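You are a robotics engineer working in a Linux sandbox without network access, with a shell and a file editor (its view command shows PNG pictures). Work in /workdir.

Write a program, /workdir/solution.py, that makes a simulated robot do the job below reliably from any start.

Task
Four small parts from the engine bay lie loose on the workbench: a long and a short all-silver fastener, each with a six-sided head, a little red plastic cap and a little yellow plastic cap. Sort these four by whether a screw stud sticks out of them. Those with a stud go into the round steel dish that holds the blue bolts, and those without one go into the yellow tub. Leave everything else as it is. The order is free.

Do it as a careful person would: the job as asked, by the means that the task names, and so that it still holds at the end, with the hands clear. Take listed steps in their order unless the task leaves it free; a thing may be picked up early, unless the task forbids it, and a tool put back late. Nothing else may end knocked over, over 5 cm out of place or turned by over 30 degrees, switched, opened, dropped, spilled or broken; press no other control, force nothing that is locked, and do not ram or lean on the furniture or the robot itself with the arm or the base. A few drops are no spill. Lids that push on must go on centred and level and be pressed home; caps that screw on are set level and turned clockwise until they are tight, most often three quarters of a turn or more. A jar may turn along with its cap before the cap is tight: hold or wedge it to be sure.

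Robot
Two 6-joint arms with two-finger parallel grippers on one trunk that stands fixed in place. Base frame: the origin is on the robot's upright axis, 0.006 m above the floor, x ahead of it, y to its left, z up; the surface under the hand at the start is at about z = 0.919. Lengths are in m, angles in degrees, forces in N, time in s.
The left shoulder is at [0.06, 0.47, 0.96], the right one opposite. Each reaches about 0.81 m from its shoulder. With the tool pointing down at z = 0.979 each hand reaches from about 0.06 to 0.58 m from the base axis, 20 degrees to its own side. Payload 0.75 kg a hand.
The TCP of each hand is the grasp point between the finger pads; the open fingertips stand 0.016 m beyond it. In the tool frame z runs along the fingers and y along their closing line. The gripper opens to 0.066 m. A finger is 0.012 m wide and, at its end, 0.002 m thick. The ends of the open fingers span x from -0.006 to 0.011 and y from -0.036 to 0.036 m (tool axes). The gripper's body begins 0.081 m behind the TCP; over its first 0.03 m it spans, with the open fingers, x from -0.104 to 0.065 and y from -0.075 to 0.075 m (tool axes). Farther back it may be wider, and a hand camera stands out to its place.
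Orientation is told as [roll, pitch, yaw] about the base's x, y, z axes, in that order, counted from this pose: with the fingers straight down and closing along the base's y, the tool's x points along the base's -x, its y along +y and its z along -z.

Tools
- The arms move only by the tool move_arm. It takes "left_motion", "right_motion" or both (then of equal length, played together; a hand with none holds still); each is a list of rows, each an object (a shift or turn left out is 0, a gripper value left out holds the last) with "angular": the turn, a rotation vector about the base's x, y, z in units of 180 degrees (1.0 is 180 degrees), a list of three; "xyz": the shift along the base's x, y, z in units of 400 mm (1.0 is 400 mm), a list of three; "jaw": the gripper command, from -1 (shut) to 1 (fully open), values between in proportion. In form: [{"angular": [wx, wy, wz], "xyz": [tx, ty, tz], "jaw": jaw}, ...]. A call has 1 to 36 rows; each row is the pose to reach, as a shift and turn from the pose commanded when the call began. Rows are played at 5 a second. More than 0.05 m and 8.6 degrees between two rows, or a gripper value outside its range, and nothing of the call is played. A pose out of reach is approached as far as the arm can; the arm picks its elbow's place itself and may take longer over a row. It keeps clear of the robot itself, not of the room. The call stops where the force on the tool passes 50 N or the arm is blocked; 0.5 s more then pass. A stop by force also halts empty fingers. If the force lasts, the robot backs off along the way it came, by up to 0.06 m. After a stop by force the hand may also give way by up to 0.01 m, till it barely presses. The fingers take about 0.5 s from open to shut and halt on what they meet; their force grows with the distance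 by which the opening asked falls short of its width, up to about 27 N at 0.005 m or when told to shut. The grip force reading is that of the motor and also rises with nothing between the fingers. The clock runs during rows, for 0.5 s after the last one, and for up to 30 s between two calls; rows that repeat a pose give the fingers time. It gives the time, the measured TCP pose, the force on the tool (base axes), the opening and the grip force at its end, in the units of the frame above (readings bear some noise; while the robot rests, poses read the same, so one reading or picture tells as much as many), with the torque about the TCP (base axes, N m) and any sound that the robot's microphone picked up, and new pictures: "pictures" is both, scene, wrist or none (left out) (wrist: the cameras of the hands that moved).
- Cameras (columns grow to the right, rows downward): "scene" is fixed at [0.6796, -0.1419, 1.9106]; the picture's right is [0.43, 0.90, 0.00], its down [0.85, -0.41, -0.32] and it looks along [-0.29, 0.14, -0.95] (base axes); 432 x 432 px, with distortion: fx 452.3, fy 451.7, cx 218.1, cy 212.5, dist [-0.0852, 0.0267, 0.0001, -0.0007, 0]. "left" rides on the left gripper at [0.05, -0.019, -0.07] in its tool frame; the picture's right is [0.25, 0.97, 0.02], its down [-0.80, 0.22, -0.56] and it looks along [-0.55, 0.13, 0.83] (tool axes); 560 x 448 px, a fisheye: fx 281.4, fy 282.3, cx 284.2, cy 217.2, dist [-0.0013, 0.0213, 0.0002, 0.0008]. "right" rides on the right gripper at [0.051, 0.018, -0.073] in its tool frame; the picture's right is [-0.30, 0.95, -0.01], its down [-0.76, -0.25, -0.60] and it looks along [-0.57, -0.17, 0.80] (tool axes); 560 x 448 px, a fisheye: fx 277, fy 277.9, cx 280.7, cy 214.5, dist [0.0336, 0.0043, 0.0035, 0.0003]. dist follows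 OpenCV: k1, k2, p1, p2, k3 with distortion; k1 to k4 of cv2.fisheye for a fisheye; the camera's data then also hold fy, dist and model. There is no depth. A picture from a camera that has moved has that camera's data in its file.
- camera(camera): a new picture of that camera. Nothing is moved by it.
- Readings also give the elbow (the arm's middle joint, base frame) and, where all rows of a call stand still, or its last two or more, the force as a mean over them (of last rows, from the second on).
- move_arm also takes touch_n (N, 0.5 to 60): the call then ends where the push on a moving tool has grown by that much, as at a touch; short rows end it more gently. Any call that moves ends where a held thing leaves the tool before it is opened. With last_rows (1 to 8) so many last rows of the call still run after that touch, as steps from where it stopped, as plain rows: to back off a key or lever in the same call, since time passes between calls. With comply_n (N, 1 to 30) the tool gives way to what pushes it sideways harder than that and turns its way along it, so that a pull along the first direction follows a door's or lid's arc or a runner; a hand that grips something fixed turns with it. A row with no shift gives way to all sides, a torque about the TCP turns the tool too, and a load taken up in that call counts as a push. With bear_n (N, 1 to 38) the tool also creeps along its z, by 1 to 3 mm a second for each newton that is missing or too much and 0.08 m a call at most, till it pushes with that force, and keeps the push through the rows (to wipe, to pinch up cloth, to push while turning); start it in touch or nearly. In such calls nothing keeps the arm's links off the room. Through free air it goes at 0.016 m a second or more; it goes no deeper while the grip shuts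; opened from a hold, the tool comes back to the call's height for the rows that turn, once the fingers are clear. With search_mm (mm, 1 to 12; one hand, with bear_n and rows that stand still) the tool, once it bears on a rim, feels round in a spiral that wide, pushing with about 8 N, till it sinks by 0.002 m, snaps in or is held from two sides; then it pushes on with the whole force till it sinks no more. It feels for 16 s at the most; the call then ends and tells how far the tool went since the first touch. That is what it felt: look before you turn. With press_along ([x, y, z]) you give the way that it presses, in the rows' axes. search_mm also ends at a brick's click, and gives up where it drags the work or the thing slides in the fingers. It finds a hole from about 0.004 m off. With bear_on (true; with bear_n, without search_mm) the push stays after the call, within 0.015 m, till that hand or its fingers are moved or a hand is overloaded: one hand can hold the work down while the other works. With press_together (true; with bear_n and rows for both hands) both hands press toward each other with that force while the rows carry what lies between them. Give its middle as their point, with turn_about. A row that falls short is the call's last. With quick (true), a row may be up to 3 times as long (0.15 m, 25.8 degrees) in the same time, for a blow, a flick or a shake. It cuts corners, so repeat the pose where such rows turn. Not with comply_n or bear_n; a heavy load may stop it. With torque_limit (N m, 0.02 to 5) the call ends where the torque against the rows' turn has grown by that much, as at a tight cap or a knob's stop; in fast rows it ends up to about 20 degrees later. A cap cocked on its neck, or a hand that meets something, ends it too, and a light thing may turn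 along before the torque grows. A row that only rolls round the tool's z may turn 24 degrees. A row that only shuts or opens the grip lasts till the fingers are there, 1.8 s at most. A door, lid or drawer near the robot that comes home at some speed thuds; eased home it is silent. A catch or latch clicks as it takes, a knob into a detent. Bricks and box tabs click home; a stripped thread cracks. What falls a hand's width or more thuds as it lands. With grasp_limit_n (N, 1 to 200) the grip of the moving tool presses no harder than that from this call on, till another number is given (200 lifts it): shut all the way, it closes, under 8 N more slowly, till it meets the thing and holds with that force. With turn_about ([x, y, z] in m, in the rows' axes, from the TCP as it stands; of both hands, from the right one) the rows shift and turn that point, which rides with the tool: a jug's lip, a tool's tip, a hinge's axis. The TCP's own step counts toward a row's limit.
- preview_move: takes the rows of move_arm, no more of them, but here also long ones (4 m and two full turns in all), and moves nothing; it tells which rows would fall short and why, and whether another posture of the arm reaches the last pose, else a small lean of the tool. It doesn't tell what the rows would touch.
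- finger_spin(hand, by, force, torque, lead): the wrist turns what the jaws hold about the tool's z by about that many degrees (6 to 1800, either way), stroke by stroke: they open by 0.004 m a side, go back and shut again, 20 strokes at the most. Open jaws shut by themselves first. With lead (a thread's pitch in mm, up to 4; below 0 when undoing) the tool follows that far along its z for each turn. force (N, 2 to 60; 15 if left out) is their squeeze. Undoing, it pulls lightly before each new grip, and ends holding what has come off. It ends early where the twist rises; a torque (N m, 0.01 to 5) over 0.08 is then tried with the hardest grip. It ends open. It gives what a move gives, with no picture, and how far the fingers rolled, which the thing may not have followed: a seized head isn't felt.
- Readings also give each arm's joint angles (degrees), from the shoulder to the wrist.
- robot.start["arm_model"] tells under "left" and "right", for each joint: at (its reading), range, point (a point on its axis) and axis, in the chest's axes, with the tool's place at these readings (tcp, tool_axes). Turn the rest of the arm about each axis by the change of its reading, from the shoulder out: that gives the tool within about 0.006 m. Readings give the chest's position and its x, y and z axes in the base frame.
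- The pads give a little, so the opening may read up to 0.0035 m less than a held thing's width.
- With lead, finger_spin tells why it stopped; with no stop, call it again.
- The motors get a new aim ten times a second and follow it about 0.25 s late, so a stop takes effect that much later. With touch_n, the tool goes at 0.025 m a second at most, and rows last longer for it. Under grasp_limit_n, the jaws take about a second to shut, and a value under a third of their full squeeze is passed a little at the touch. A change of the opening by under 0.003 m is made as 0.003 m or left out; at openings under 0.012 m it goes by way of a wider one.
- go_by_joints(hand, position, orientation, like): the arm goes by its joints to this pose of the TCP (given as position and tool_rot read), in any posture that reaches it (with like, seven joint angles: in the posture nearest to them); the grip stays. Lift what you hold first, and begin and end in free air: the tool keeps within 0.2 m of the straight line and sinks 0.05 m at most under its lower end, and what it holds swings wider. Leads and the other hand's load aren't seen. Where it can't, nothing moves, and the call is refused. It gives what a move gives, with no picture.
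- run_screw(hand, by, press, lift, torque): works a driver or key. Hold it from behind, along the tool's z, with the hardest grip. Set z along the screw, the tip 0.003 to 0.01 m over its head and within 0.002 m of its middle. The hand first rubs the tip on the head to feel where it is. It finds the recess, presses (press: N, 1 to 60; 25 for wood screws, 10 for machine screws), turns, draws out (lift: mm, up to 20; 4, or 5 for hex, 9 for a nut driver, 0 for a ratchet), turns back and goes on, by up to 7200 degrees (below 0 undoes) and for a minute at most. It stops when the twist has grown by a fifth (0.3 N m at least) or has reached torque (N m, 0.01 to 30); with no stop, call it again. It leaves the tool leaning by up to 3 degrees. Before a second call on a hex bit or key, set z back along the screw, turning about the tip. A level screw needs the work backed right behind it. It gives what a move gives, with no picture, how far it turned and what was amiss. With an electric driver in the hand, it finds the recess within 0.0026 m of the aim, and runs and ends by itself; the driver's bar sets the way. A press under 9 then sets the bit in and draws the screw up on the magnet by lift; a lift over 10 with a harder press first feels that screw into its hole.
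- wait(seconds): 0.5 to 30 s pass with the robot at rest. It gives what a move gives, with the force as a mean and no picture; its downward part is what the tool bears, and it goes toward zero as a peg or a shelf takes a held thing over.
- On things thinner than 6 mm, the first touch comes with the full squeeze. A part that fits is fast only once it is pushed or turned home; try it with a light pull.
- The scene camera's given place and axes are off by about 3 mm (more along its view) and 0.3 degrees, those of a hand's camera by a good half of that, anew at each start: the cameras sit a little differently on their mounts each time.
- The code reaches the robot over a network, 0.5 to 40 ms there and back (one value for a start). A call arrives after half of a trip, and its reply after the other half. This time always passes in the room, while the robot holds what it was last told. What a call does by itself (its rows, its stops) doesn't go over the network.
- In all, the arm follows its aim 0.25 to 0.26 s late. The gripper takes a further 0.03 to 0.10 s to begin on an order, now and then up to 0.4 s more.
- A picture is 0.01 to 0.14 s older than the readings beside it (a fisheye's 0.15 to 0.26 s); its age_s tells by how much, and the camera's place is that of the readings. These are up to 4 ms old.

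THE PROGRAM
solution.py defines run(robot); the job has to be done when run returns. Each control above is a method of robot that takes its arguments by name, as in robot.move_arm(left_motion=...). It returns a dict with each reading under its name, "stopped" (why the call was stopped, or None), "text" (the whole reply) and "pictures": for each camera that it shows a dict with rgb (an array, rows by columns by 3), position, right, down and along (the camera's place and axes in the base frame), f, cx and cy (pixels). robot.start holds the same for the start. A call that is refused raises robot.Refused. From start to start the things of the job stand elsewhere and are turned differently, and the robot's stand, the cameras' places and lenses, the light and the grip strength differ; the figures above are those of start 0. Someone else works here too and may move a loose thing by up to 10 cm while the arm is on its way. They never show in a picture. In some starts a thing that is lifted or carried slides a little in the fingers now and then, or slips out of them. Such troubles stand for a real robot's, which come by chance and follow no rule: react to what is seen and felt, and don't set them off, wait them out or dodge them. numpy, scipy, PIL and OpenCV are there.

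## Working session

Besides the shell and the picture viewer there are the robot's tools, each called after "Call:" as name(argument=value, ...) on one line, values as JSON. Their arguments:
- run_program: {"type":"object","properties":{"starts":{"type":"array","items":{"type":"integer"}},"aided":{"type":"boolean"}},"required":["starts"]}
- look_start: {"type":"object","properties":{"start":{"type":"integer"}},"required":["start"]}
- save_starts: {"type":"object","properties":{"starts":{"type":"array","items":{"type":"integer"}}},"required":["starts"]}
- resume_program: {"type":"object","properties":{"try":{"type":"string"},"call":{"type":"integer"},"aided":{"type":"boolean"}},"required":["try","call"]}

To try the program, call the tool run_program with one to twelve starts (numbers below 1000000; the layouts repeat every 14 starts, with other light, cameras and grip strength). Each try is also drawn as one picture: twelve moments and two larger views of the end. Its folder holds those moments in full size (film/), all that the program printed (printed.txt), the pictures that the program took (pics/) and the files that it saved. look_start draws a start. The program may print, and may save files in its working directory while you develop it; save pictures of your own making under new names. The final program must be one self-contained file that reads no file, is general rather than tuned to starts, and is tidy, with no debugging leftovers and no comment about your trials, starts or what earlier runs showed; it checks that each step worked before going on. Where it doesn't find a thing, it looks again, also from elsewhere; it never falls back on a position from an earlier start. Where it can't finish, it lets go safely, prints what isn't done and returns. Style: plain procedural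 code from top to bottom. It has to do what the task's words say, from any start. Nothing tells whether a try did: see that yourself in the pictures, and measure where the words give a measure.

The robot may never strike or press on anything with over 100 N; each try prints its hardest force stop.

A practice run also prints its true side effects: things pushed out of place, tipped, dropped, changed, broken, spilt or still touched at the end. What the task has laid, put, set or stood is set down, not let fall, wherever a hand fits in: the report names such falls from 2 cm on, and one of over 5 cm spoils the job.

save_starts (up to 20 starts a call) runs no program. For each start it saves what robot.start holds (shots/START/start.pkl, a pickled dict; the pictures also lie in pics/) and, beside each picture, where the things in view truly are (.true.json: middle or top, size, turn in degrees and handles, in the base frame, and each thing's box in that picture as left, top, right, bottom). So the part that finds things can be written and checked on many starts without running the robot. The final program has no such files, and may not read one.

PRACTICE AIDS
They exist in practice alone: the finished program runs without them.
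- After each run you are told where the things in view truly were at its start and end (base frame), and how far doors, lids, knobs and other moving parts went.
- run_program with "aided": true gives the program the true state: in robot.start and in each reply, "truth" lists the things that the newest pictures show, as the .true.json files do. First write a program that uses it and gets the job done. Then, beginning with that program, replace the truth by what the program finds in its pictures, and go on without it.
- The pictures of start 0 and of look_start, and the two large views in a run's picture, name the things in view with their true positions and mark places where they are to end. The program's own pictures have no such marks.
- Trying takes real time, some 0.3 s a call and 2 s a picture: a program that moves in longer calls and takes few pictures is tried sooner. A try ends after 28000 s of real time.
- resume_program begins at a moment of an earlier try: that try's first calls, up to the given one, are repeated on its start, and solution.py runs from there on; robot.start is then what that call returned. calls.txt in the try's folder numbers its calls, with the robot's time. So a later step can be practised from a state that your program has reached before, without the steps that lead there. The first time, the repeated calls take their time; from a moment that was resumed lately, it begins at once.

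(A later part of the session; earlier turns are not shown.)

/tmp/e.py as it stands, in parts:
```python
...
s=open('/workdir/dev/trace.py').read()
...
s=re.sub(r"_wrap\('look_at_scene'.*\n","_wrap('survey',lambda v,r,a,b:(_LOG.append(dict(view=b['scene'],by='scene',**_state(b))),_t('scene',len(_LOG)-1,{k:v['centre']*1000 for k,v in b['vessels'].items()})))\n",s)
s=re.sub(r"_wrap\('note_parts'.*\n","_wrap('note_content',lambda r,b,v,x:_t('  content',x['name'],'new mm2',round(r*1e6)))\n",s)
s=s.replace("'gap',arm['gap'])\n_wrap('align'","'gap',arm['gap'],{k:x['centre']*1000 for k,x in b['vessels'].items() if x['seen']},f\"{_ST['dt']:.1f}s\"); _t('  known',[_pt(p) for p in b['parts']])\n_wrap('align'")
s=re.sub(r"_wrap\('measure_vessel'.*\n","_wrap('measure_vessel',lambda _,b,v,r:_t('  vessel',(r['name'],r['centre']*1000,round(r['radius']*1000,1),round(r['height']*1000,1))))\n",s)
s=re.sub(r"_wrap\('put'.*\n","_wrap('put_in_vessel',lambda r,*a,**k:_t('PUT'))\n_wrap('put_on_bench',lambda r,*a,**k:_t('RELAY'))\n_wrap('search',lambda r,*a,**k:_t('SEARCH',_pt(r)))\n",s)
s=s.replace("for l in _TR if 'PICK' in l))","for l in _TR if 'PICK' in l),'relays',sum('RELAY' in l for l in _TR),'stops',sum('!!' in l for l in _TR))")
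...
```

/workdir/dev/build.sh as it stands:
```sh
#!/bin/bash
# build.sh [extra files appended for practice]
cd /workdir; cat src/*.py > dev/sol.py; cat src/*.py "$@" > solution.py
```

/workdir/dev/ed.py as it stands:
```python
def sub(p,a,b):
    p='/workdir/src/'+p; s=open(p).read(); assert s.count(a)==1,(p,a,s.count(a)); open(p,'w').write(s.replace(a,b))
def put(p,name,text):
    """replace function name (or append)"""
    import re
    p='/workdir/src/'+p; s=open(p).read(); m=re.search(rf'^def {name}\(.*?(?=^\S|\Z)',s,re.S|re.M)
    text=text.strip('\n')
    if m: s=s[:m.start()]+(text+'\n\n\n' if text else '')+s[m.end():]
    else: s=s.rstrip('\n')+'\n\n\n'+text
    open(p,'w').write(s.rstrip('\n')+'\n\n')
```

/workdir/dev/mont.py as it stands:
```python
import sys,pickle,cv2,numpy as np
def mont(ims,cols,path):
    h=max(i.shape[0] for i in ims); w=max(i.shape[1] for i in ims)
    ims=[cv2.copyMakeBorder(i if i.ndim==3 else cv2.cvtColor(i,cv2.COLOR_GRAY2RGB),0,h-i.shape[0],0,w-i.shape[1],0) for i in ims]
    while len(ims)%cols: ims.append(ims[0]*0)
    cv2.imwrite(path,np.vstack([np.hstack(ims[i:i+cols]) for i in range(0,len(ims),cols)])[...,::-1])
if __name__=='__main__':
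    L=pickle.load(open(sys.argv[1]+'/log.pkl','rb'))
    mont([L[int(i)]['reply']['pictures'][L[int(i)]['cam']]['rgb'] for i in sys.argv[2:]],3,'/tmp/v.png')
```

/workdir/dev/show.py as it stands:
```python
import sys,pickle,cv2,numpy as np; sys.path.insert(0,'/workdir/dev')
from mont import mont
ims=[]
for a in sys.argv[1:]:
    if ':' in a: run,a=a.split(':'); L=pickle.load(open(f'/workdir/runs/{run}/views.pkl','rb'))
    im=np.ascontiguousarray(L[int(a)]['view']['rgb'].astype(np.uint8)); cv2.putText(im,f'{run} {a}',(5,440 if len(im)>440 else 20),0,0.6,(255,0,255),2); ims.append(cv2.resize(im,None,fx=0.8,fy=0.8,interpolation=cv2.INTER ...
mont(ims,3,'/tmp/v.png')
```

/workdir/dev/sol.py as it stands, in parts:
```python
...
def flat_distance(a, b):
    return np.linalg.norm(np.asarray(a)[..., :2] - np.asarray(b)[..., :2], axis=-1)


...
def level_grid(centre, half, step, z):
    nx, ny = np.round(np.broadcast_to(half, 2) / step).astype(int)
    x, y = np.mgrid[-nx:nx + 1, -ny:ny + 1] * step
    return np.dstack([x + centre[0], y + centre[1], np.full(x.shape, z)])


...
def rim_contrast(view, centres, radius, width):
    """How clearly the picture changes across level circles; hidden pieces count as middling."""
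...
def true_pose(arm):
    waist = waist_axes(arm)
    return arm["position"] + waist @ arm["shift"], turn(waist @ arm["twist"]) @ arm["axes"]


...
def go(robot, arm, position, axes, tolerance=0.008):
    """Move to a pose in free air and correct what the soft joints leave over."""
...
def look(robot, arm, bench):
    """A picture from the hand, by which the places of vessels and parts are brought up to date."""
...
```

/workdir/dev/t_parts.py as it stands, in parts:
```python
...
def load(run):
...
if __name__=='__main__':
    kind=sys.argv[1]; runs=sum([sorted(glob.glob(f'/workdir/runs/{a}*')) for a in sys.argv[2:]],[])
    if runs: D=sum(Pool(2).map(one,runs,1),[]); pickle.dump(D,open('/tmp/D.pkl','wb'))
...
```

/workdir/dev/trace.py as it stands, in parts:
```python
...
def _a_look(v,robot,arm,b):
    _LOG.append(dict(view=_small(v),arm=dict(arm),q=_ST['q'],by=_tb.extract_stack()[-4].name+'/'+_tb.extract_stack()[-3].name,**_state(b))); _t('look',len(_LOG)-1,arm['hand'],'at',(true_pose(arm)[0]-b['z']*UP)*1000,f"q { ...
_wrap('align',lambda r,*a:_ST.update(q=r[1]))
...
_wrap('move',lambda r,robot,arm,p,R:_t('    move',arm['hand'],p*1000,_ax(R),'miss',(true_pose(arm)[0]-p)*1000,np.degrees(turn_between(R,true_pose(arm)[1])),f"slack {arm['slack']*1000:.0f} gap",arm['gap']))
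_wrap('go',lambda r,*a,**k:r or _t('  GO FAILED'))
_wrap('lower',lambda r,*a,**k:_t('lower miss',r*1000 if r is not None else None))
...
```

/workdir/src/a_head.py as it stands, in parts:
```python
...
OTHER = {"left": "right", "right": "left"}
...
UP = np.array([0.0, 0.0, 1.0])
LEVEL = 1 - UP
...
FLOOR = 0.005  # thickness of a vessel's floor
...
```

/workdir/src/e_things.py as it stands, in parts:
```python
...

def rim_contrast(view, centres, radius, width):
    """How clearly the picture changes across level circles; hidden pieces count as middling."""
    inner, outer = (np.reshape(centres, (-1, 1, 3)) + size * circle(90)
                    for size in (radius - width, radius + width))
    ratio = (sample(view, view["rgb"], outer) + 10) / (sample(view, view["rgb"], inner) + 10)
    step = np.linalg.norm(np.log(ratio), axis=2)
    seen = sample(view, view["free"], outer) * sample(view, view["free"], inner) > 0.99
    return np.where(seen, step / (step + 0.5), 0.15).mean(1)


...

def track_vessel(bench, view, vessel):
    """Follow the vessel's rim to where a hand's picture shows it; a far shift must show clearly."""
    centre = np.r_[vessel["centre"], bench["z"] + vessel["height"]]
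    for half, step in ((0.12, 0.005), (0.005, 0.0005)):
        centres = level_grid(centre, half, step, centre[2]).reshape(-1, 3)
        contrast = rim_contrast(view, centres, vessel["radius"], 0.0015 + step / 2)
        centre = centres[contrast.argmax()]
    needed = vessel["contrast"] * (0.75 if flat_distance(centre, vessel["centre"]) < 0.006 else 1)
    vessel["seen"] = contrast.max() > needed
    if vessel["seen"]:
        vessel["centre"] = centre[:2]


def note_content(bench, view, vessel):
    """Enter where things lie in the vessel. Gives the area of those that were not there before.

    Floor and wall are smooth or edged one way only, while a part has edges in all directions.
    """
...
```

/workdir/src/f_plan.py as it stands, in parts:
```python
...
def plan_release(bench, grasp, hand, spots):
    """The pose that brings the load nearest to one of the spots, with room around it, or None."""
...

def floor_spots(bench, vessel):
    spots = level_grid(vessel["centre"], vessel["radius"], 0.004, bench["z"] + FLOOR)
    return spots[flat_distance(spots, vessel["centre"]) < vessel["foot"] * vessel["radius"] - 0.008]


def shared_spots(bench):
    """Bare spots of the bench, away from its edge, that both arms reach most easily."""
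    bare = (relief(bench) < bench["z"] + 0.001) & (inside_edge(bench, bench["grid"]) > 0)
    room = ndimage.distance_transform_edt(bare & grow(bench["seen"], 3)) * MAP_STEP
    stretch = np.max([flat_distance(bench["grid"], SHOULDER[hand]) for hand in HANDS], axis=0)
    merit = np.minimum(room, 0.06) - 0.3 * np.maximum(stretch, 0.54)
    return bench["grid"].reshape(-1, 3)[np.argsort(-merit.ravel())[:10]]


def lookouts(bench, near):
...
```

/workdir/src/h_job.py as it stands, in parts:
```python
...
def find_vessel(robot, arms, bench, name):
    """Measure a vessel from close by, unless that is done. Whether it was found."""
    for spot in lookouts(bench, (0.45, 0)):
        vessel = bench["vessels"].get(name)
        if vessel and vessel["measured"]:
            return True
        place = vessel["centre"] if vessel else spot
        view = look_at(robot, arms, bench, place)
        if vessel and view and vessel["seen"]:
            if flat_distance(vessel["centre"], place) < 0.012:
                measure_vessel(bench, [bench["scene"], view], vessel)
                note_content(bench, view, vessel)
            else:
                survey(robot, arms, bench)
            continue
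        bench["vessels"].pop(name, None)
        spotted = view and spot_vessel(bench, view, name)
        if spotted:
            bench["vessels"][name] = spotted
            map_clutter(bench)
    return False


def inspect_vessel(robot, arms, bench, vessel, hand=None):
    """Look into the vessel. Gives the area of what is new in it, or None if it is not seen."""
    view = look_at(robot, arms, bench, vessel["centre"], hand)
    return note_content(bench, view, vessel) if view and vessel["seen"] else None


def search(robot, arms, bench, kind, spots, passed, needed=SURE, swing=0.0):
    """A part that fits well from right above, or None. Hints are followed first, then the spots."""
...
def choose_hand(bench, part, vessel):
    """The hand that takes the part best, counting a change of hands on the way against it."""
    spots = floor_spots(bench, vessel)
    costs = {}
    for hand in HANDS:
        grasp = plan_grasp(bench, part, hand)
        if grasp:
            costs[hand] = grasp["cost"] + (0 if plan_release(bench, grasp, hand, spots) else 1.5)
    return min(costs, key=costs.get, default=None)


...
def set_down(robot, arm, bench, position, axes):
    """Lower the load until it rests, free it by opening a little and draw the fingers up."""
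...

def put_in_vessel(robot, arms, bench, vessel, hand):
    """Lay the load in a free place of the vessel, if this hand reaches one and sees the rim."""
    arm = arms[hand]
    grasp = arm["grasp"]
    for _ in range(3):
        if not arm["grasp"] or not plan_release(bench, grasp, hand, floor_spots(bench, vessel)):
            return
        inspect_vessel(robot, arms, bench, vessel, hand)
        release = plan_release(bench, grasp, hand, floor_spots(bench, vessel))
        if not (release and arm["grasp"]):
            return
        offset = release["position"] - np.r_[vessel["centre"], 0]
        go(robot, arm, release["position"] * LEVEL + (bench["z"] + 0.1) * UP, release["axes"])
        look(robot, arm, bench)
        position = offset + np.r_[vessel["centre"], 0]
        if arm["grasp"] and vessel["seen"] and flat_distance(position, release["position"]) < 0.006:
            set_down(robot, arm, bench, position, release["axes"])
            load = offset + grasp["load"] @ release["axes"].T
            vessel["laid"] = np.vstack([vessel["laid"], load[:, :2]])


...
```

```bash
cd /workdir && grep -v "    move\|known" runs/008_start4/trace.txt | cut -c1-210 | awk '/RELAY/{n++} n<1' | tail -50
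```

```text
[  70.4 #49] lower miss [1.3 0.2 0.5]
[  71.8 #50]   gap asked 33.1 got 33.099999999999994
[  72.9 #51]   gap asked 29.6 got 29.1
[  74.2 #52] PUT
[  75.6 #53]   gap asked 66.0 got 66.0
[  78.1 #56]   TRUTH moved yellow blanking cap [0.49, -0.265, 1.025] -> [0.484, -0.264, 0.945] tilt 0
[  78.1 #56] look 10 right at [ 488.9 -266.   131.9] q 0.83 shift [ 2.6 -1.7  1.1] twist [-3.5 -0.3 -2.4] gap 0.066 {'tub': array([ 490.5, -266.8])} 0.5s
[  78.1 #56]   content tub new mm2 269
[  82.0 #59] scene 11 {'dish': array([536.1,  89.3]), 'tub': array([ 490.5, -266.8])}
[  88.9 #62] look 12 right at [ 481.1 -109.6  130.2] q 0.73 shift [2.3 0.6 0.8] twist [-2.6 -0.4 -2.3] gap 0.066 {} 0.7s
[  92.0 #65] look 13 right at [ 431.2 -150.4  117.1] q 0.75 shift [ 2.5 -0.5  0.6] twist [-3.4 -0.2 -2.4] gap 0.066 {'tub': array([ 491. , -268.8])} 0.6s
[  95.3 #68] look 14 right at [ 395.7 -268.9  125.3] q 0.82 shift [ 1.8 -3.5  1.5] twist [-3.5 -0.3 -1.8] gap 0.066 {'tub': array([ 492. , -266.3])} 0.4s
[  95.3 #68] SEARCH cap [ 397.8 -262.5] yaw 0 size 14.3 sc 0.98
[  95.3 #68]   grasp left cap [ 397.8 -262.5] yaw 0 size 14.3 sc 0.98 None 0.0s
[  95.3 #68]   grasp right cap [ 397.8 -262.5] yaw 0 size 14.3 sc 0.98 cost 0.00 [30.  0.  0.] width 28.6 0.0s
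[  95.3 #68]   release right cost 5.48 [90. 18.  0.] spot [ 492.  -290.3  940.1] drop 5.7 0.6s
[  97.5 #70] look 15 right at [ 395.7 -268.9  125.3] q 0.81 shift [ 1.8 -3.5  1.6] twist [-3.4 -0.3 -1.8] gap 0.066 {'tub': array([ 492. , -266.3])} 0.4s
[  97.5 #70]   grasp right cap [ 397.7 -262.5] yaw 0 size 14.3 sc 0.98 cost 0.00 [30.  0.  0.] width 28.6 0.0s
[  99.4 #71]   gap asked 44.6 got 45.0
[ 105.3 #79] lower miss [-0.2  0.1 -0.6]
[ 107.8 #80]   gap asked 0 got 25.0
[ 109.3 #81] PICK True
[ 109.3 #81]   release right cost 5.27 [90. 18.  0.] spot [ 492.  -290.3  940.1] drop 5.7 0.7s
[ 112.4 #84]   TRUTH moved red blanking cap [0.396, -0.259, 0.942] -> [0.485, -0.263, 1.055] tilt 2
[ 112.4 #84] look 16 right at [ 489.1 -264.   132. ] q 0.82 shift [ 2.4 -1.7  0.8] twist [-3.4 -0.3 -2.3] gap 0.025 {'tub': array([ 490. , -266.8])} 0.4s
[ 112.4 #84]   content tub new mm2 3
[ 112.4 #84]   release right cost 5.62 [90. 18.  0.] spot [ 490.  -290.8  940.1] drop 6.4 0.7s
[ 117.9 #87]   TRUTH moved red blanking cap [0.485, -0.263, 1.055] -> [0.49, -0.287, 1.031] tilt 20
[ 117.9 #87] look 17 right at [ 490.7 -282.3  106.3] q 0.82 shift [ 1.4 -0.6  3.3] twist [-4.2 -1.  -1.9] gap 0.025 {} 0.4s
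[ 117.9 #87]   release right cost 5.62 [90. 18.  0.] spot [ 490.  -290.8  940.1] drop 6.4 0.7s
[ 123.5 #90]   TRUTH moved red blanking cap [0.49, -0.287, 1.031] -> [0.489, -0.264, 1.038] tilt 2
[ 123.5 #90] look 18 right at [ 493.7 -264.5  115.1] q 0.84 shift [ 2.5 -1.5  1.2] twist [-3.6 -0.5 -2.2] gap 0.025 {'tub': array([ 489.5, -267.3])} 0.4s
[ 123.5 #90]   content tub new mm2 43
[ 123.5 #90]   release right cost 5.86 [75. 24. -0.] spot [ 485.5 -291.3  940.1] drop 7.4 0.6s
[ 130.1 #95]   TRUTH moved red blanking cap [0.489, -0.264, 1.038] -> [0.485, -0.286, 1.026] tilt 25
[ 130.1 #95] look 19 right at [ 487.  -280.7  100.4] q 0.84 shift [ 1.7 -0.   3.4] twist [-4.5 -1.  -1.8] gap 0.025 {} 0.4s
[ 130.1 #95]   release right cost 5.86 [75. 24. -0.] spot [ 485.5 -291.3  940.1] drop 7.4 0.7s
[ 135.2 #98]   TRUTH moved red blanking cap [0.485, -0.286, 1.026] -> [0.487, -0.267, 1.04] tilt 4
[ 135.2 #98] look 20 right at [ 491.1 -267.6  117.7] q 0.84 shift [ 2.2 -1.7  1.4] twist [-3.5 -0.5 -2.1] gap 0.025 {'tub': array([ 490. , -266.8])} 0.4s
[ 135.2 #98]   content tub new mm2 5
[ 135.2 #98]   release right cost 5.62 [90. 18.  0.] spot [ 490.  -290.8  940.1] drop 6.4 0.6s
[ 142.1 #103]   TRUTH moved red blanking cap [0.487, -0.267, 1.04] -> [0.49, -0.286, 1.027] tilt 18
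[ 142.1 #103] look 21 right at [ 489.3 -281.3  102.6] q 0.82 shift [ 1.4 -0.5  3.5] twist [-4.2 -1.  -1.8] gap 0.025 {} 0.4s
[ 142.1 #103] PUT
[ 142.1 #103]   release right cost 1.27 [ 45. -18.   0.] spot [436.  -16.  935.1] drop 3.3 0.0s
[ 149.4 #107]   TRUTH moved red blanking cap [0.49, -0.286, 1.027] -> [0.432, -0.01, 1.018] tilt 18
[ 149.4 #107] look 22 right at [432.3 -11.7  96.2] q 0.72 shift [2.8 1.5 0.3] twist [-2.4 -0.  -2.4] gap 0.025 {} 0.6s
[ 160.1 #120] lower miss [-0.6 -0.7 -3.4]
[ 161.5 #121]   gap asked 33.9 got 33.9
[ 162.6 #122]   gap asked 30.4 got 29.8
```

```bash
cd /workdir && for s in 2 5 9; do echo == $s; grep "release\|content\|lower miss\|RELAY\|PUT\|PICK\|TRUTH\|vessel" runs/008_start$s/trace.txt | cut -c1-150 | awk '/PICK/{p=1} p{print} /PUT/{p=0; getline; print; getline; print}' ; done | cut -c10-
```

```text
40] PICK True
40]   release right cost 2.33 [30. -6.  0.] spot [ 476.  -271.1  915.2] drop 3.9 0.6s
44]   TRUTH moved yellow blanking cap [0.381, 0.13, 0.915] -> [0.47, -0.271, 1.031] tilt 33
44]   content tub new mm2 0
44]   release right cost 2.33 [30. -6.  0.] spot [ 476.5 -271.1  915.2] drop 3.9 0.7s
48]   TRUTH moved yellow blanking cap [0.47, -0.271, 1.031] -> [0.472, -0.261, 0.997] tilt 31
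55] lower miss [-1.   0.2 -1.3]
58] PUT
61]   TRUTH moved yellow blanking cap [0.472, -0.261, 0.997] -> [0.468, -0.266, 0.92] tilt 0
61]   content tub new mm2 537
81] PICK True
81]   release right cost 6.02 [15. -6.  0.] spot [ 478.5 -271.6  915.2] drop 18.0 0.6s
84]   TRUTH moved red blanking cap [0.377, -0.039, 0.917] -> [0.469, -0.271, 1.02] tilt 6
84]   content tub new mm2 20
84]   release right cost 6.04 [45. -6.  0.] spot [ 478.5 -272.1  915.2] drop 18.0 0.6s
87]   TRUTH moved red blanking cap [0.469, -0.271, 1.02] -> [0.47, -0.265, 0.997] tilt 2
93] lower miss [ 0.1 -1.1 -1.8]
96] PUT
100]   TRUTH moved red blanking cap [0.47, -0.265, 0.997] -> [0.471, -0.266, 0.935] tilt 0
100]   content tub new mm2 628
124] PICK True
124]   release left cost 1.41 [ 45. -18.   0.] spot [333.5 343.2 915.2] drop 0.0 1.5s
127]   TRUTH moved flange bolt [0.449, 0.025, 0.914] -> [0.338, 0.307, 1.031] tilt 28
127]   content dish new mm2 0
127]   release left cost 1.37 [ 45. -18.   0.] spot [334.  342.7 915.2] drop 0.0 1.6s
131]   TRUTH moved flange bolt [0.338, 0.307, 1.031] -> [0.324, 0.355, 0.998] tilt 12
137] lower miss [ 0.3  0.5 -0.1]
141] PUT
145]   TRUTH moved flange bolt [0.324, 0.355, 0.998] -> [0.326, 0.352, 0.918] tilt 12
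145]   content dish new mm2 427
167] PICK True
167]   release left cost 3.73 [  0. -18.   0.] spot [341.5 271.7 915.2] drop 7.7 1.7s
170]   TRUTH moved long flange bolt [0.281, 0.065, 0.915] -> [0.319, 0.322, 1.03] tilt 9
170]   content dish new mm2 12
170]   release left cost 3.86 [  0. -24.   0.] spot [338.  271.2 915.2] drop 7.7 1.7s
174]   TRUTH moved long flange bolt [0.319, 0.322, 1.03] -> [0.331, 0.282, 0.995] tilt 34
180] lower miss [-0.5 -0.6 -1.6]
184] PUT
188]   TRUTH moved long flange bolt [0.331, 0.282, 0.995] -> [0.326, 0.278, 0.92] tilt 9
188]   content dish new mm2 488

66] PICK True
66]   release right cost 1.70 [15. -6.  0.] spot [ 548.1 -248.4  922.1] drop 1.8 0.4s
69]   TRUTH moved red blanking cap [0.338, -0.191, 0.923] -> [0.533, -0.256, 1.031] tilt 4
69]   content tub new mm2 0
69]   release right cost 1.58 [90. -6.  0.] spot [ 542.6 -244.4  922.1] drop 1.8 0.4s
72]   TRUTH moved red blanking cap [0.533, -0.256, 1.031] -> [0.543, -0.247, 1.002] tilt 7
77] lower miss [ 0.6 -1.  -1.7]
81] PUT
85]   TRUTH moved red blanking cap [0.543, -0.247, 1.002] -> [0.545, -0.244, 0.927] tilt 0
85]   content tub new mm2 746
107] PICK True
107]   release right cost 6.02 [45.  0.  0.] spot [ 539.1 -256.9  922.1] drop 18.0 0.4s
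110]   TRUTH moved yellow blanking cap [0.375, -0.093, 0.922] -> [0.532, -0.258, 1.035] tilt 7
110]   content tub new mm2 9
110]   release right cost 6.03 [30.  0.  0.] spot [ 536.1 -250.9  922.1] drop 18.0 0.4s
113]   TRUTH moved yellow blanking cap [0.532, -0.258, 1.035] -> [0.535, -0.254, 1.001] tilt 1
117] lower miss [-1.2  0.9 -6. ]
122] PUT
125]   TRUTH moved yellow blanking cap [0.535, -0.254, 1.001] -> [0.536, -0.25, 0.943] tilt 0
125]   content tub new mm2 203
148] PICK True
148]   release right cost 9.54 [ 45. -48.  -0.] spot [498.5  95.8 922.1] drop 24.8 0.0s
151]   TRUTH moved flange bolt [0.644, -0.184, 0.92] -> [0.476, 0.059, 1.034] tilt 14
151]   content dish new mm2 160
151]   release right cost 9.61 [ 45. -48.  -0.] spot [493.5  99.3 922.1] drop 24.8 0.0s
157]   TRUTH moved flange bolt [0.476, 0.059, 1.034] -> [0.491, 0.098, 1.004] tilt 18
165] lower miss [-0.5  0.5 -0.3]
171] PUT
175]   TRUTH moved flange bolt [0.491, 0.098, 1.004] -> [0.49, 0.101, 0.933] tilt 62
175]   content dish new mm2 270
201] PICK True
201]   release right cost 10.62 [ 45. -48.  -0.] spot [500.   96.3 922.1] drop 27.8 0.0s
204]   TRUTH moved long flange bolt [0.509, -0.042, 0.922] -> [0.473, 0.059, 1.044] tilt 8
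204]   content dish new mm2 174
204]   release right cost 10.62 [ 45. -48.  -0.] spot [501.5  96.3 922.1] drop 27.8 0.0s
210]   TRUTH moved long flange bolt [0.473, 0.059, 1.044] -> [0.5, 0.096, 1.009] tilt 15
216] lower miss [1.  0.1 9.5]
220] PUT
224]   TRUTH moved long flange bolt [0.5, 0.096, 1.009] -> [0.518, 0.091, 0.936] tilt 50
224]   TRUTH moved flange bolt [0.49, 0.101, 0.933] -> [0.485, 0.108, 0.931] tilt 90

31] PICK True
31]   release right cost 1.20 [90.  0.  0.] spot [ 316.8 -206.3  821.8] drop 0.4 0.5s
34]   TRUTH moved yellow blanking cap [0.419, -0.072, 0.815] -> [0.316, -0.203, 0.931] tilt 1
34]   content tub new mm2 0
34]   release right cost 1.21 [0. 0. 0.] spot [ 312.3 -202.8  821.8] drop 0.4 0.5s
38]   TRUTH moved yellow blanking cap [0.316, -0.203, 0.931] -> [0.31, -0.207, 0.897] tilt 0
44] lower miss [-0.2 -0.7 -0.9]
47] PUT
51]   TRUTH moved yellow blanking cap [0.31, -0.207, 0.897] -> [0.309, -0.209, 0.819] tilt 0
51]   content tub new mm2 380
71] PICK True
71]   release right cost 4.10 [ 15. -18.   0.] spot [ 331.8 -200.3  821.8] drop 8.3 0.6s
74]   TRUTH moved red blanking cap [0.289, -0.046, 0.816] -> [0.315, -0.203, 0.926] tilt 1
74]   content tub new mm2 0
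74]   release right cost 4.69 [-15. -24.   0.] spot [ 330.8 -208.3  821.8] drop 9.7 0.6s
78]   TRUTH moved red blanking cap [0.315, -0.203, 0.926] -> [0.329, -0.213, 0.899] tilt 24
83] lower miss [-0.3  0.2 -0.3]
86] PUT
90]   TRUTH moved red blanking cap [0.329, -0.213, 0.899] -> [0.335, -0.21, 0.82] tilt 0
90]   TRUTH moved yellow blanking cap [0.309, -0.209, 0.819] -> [0.304, -0.209, 0.819] tilt 0
112] PICK True
112]   release right None 0.0s
112] PUT
112]   release right cost 0.00 [60.  0.  0.] spot [280.    6.  816.8] drop 0.0 0.0s
116]   TRUTH moved flange bolt [0.369, -0.136, 0.814] -> [0.28, 0.007, 0.901] tilt 11
153] PICK True
153]   release left cost 2.30 [-45. -12.   0.] spot [336.8 224.7 821.8] drop 3.5 1.5s
156]   TRUTH moved long flange bolt [0.356, 0.032, 0.815] -> [0.348, 0.26, 0.934] tilt 14
156]   content dish new mm2 0
156]   release left cost 1.76 [-30.  -6.   0.] spot [332.3 224.7 821.8] drop 1.7 1.5s
161]   TRUTH moved long flange bolt [0.348, 0.26, 0.934] -> [0.329, 0.23, 0.896] tilt 15
167] lower miss [-0.6 -1.2 -0.1]
171] PUT
175]   TRUTH moved long flange bolt [0.329, 0.23, 0.896] -> [0.33, 0.229, 0.819] tilt 9
175]   content dish new mm2 404
206] PICK True
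206]   release left cost 2.92 [-120.  -18.    0.] spot [384.3 269.2 821.8] drop 2.8 1.5s
209]   TRUTH moved flange bolt [0.278, 0.009, 0.814] -> [0.35, 0.258, 0.931] tilt 15
209]   content dish new mm2 16
209]   release left cost 1.75 [45.  0.  0.] spot [377.3 272.2 821.8] drop 0.0 1.4s
213]   TRUTH moved flange bolt [0.35, 0.258, 0.931] -> [0.373, 0.279, 0.897] tilt 11
219] lower miss [ 0.5 -0.4  0.2]
223] PUT
227]   TRUTH moved flange bolt [0.373, 0.279, 0.897] -> [0.373, 0.277, 0.818] tilt 12
227]   content dish new mm2 232
```

```bash
cd /workdir && python dev/show.py 008_start4:16 17 19 008_start5:26 27 28 && cat > /tmp/t.py <<'EOF'
import sys,pickle,glob; sys.path.insert(0,'/workdir/dev')
from sol import *
np.set_printoptions(precision=2,suppress=True,linewidth=200)
for run in sorted(glob.glob('/workdir/runs/008*')):
    L=pickle.load(open(run+'/views.pkl','rb')); o=[]
    for i,l in enumerate(L):
        if l['by'].endswith('put_in_vessel'):
            v=dict(l['view'],rgb=l['view']['rgb'].astype(np.float32)); V=min(l['vessels'].values(),key=lambda x:flat_distance(x['centre'],l['arm']['position']))
            c=np.r_[V['centre'],l['z']+V['height']]; near=rim_contrast(v,level_grid(c,0.005,0.0005,c[2]),V['radius'],0.00175).max()
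            G=level_grid(c,0.12,0.005,c[2]).reshape(-1,3); s=rim_contrast(v,G,V['radius'],0.004); d=flat_distance(G,c)
            o.append(f"{i} {V['name']} {V['seen']} {near:.2f} ({s[d<0.008].max():.2f} {s[d>0.015].max():.2f})")
    print(run[-6:],*o[:8],sep=' | ')
EOF
OMP_NUM_THREADS=1 python /tmp/t.py
```

```text
start2 | 9 tub True 0.59 (0.55 0.30) | 15 tub True 0.52 (0.52 0.30) | 23 dish True 0.43 (0.43 0.31) | 30 dish True 0.45 (0.44 0.27)
start4 | 9 tub True 0.54 (0.55 0.31) | 17 tub False 0.23 (0.23 0.32) | 19 tub False 0.22 (0.21 0.34) | 21 tub False 0.27 (0.27 0.32) | 29 tub False 0.32 (0.31 0.34) | 31 tub False 0.31 (0.29 0.27) | 33 tub False 0.33 (0.33 0.34) | 41 tub False 0.24 (0.23 0.31)
start5 | 18 tub True 0.48 (0.47 0.34) | 25 tub True 0.51 (0.48 0.30) | 33 dish True 0.57 (0.56 0.36) | 40 dish True 0.52 (0.55 0.36)
start9 | 8 tub True 0.48 (0.49 0.29) | 15 tub True 0.66 (0.65 0.34) | 29 dish True 0.47 (0.50 0.32) | 38 dish True 0.40 (0.43 0.34)
```

View /tmp/v.png

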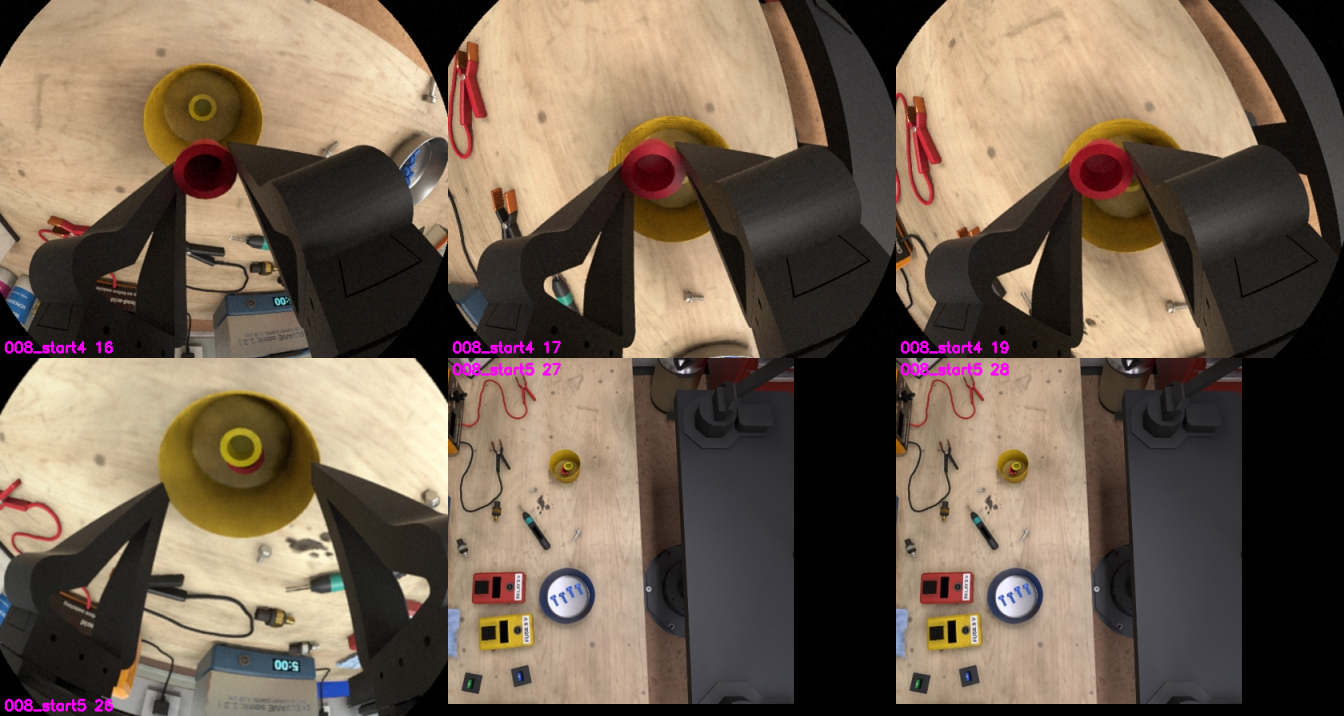

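```bash
cd /workdir && cat > /tmp/e.py <<'EOF'
import sys; sys.path.insert(0,'/workdir/dev')
from ed import *
sub('e_things.py','''def rim_contrast(view, centres, radius, width):
    """How clearly the picture changes across level circles; hidden pieces count as middling."""''','''def rim_contrast(view, centres, radius, width, hidden=0.15):
    """How clearly the picture changes across level circles, with a set value for hidden pieces."""''')
sub('e_things.py','step / (step + 0.5), 0.15)','step / (step + 0.5), hidden)')
put('e_things.py','track_vessel','''
def track_vessel(bench, view, vessel):
    """Follow the vessel to where a hand's picture shows its rim clearly."""
    centre = np.r_[vessel["centre"], bench["z"] + vessel["height"]]
    for half, step in ((0.12, 0.005), (0.005, 0.0005)):
        centres = level_grid(centre, half, step, centre[2]).reshape(-1, 3)
        contrast = rim_contrast(view, centres, vessel["radius"], 0.0015 + step / 2)
        centre = centres[contrast.argmax()]
    if contrast.max() > vessel["contrast"]:
        vessel["centre"] = centre[:2]


def rim_in_place(bench, view, vessel):
    """Whether the pieces of the rim that are not hidden show where they should be."""
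    centres = level_grid(vessel["centre"], 0.003, 0.001, bench["z"] + vessel["height"])
    return rim_contrast(view, centres, vessel["radius"], 0.003, hidden=0.3).max() > 0.31
''')
put('f_plan.py','floor_spots','''
def floor_spots(bench, vessel):
    """Spots of the vessel's floor but for its very middle, so that a second part finds room."""
    spots = level_grid(vessel["centre"], vessel["radius"], 0.004, bench["z"] + FLOOR)
    distance = flat_distance(spots, vessel["centre"])
    return spots[(distance > 0.014) & (distance < vessel["foot"] * vessel["radius"] - 0.008)]


def delivers(bench, grasp, hand, vessel):
    """Whether this hand can lay the load in the vessel, and about as well as the other one."""
    own, other = (plan_release(bench, grasp, side, floor_spots(bench, vessel))
                  for side in (hand, OTHER[hand]))
    return bool(own) and not (other and other["cost"] < own["cost"] - 2)
''')
sub('h_job.py','if vessel and view and vessel["seen"]:','if vessel and view and rim_in_place(bench, view, vessel):')
sub('h_job.py','''    return note_content(bench, view, vessel) if view and vessel["seen"] else None''','''    return note_content(bench, view, vessel) if view and rim_in_place(bench, view, vessel) else None''')
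sub('h_job.py','''    spots = floor_spots(bench, vessel)
    costs = {}''','''    costs = {}''')
sub('h_job.py','(0 if plan_release(bench, grasp, hand, spots) else 1.5)','(0 if delivers(bench, grasp, hand, vessel) else 1.5)')
put('h_job.py','put_in_vessel','''
def put_in_vessel(robot, arms, bench, vessel, hand):
    """Lay the load in a free place of the vessel, once the vessel is seen to be right below."""
    arm = arms[hand]
    grasp = arm["grasp"]
    for _ in range(3):
        if not arm["grasp"] or inspect_vessel(robot, arms, bench, vessel, hand) is None:
            return
        release = plan_release(bench, grasp, hand, floor_spots(bench, vessel))
        if not (release and arm["grasp"]):
            return
        offset = release["position"] - np.r_[vessel["centre"], 0]
        go(robot, arm, release["position"] * LEVEL + (bench["z"] + 0.11) * UP, release["axes"])
        in_place = rim_in_place(bench, look(robot, arm, bench), vessel)
        position = offset + np.r_[vessel["centre"], 0]
        if arm["grasp"] and in_place and flat_distance(position, true_pose(arm)[0]) < 0.012:
            set_down(robot, arm, bench, position, release["axes"])
            load = offset + grasp["load"] @ release["axes"].T
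            vessel["laid"] = np.vstack([vessel["laid"], load[:, :2]])
''')
s=open('/workdir/dev/trace.py').read()
s=s.replace(" for k,x in b['vessels'].items() if x['seen']}"," for k,x in b['vessels'].items()}").replace("{k:x['centre']*1000 for","{k:str(x['centre']*1000) for")
open('/workdir/dev/trace.py','w').write(s)
EOF
python /tmp/e.py && dev/build.sh dev/trace.py && python -c "import solution"
cat > dev/rep.py <<'EOF'
"""short digest of runs: rep.py 009"""
import sys,glob,re
for run in sum([sorted(glob.glob(f'/workdir/runs/{a}*'),key=lambda r:int(r.split('start')[-1])) for a in sys.argv[1:]],[]):
    try: T=open(run+'/trace.txt').read().split('\n')
    except Exception: continue
    o=[]; g=r=m=None; qs=[]
    for l in T:
        if ' look ' in l: qs.append(float(re.search(r' q (\S+)',l)[1]))
        if '  grasp' in l and 'cost' in l: g=re.search(r'grasp (.)\w+ (\w+) .* sc (\S+) cost (\S+)',l).groups()
        if '  release' in l and 'cost' in l: r=re.search(r'cost (\S+) .* drop (\S+)',l).groups()
        if 'lower miss' in l: m=re.sub(' +',' ',l.split('miss')[1])
        if 'PICK' in l: o.append(f"\n   {l[-5:].strip()} {g and ' '.join(g)}{m}"); r=m=None
        if ('PUT' in l or 'RELAY' in l): o.append(f"{l.split()[-1]} {r and ' '.join(r)}{m}")
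        if 'content' in l and o and o[-1].startswith('PUT'): o.append('new '+l.split()[-1])
        if '!!' in l or 'GO FAILED' in l: o.append(l[:200])
    print(run.split('/')[-1],'q',sorted(qs)[:3],*o)
EOF
```

```text
(no output)
```

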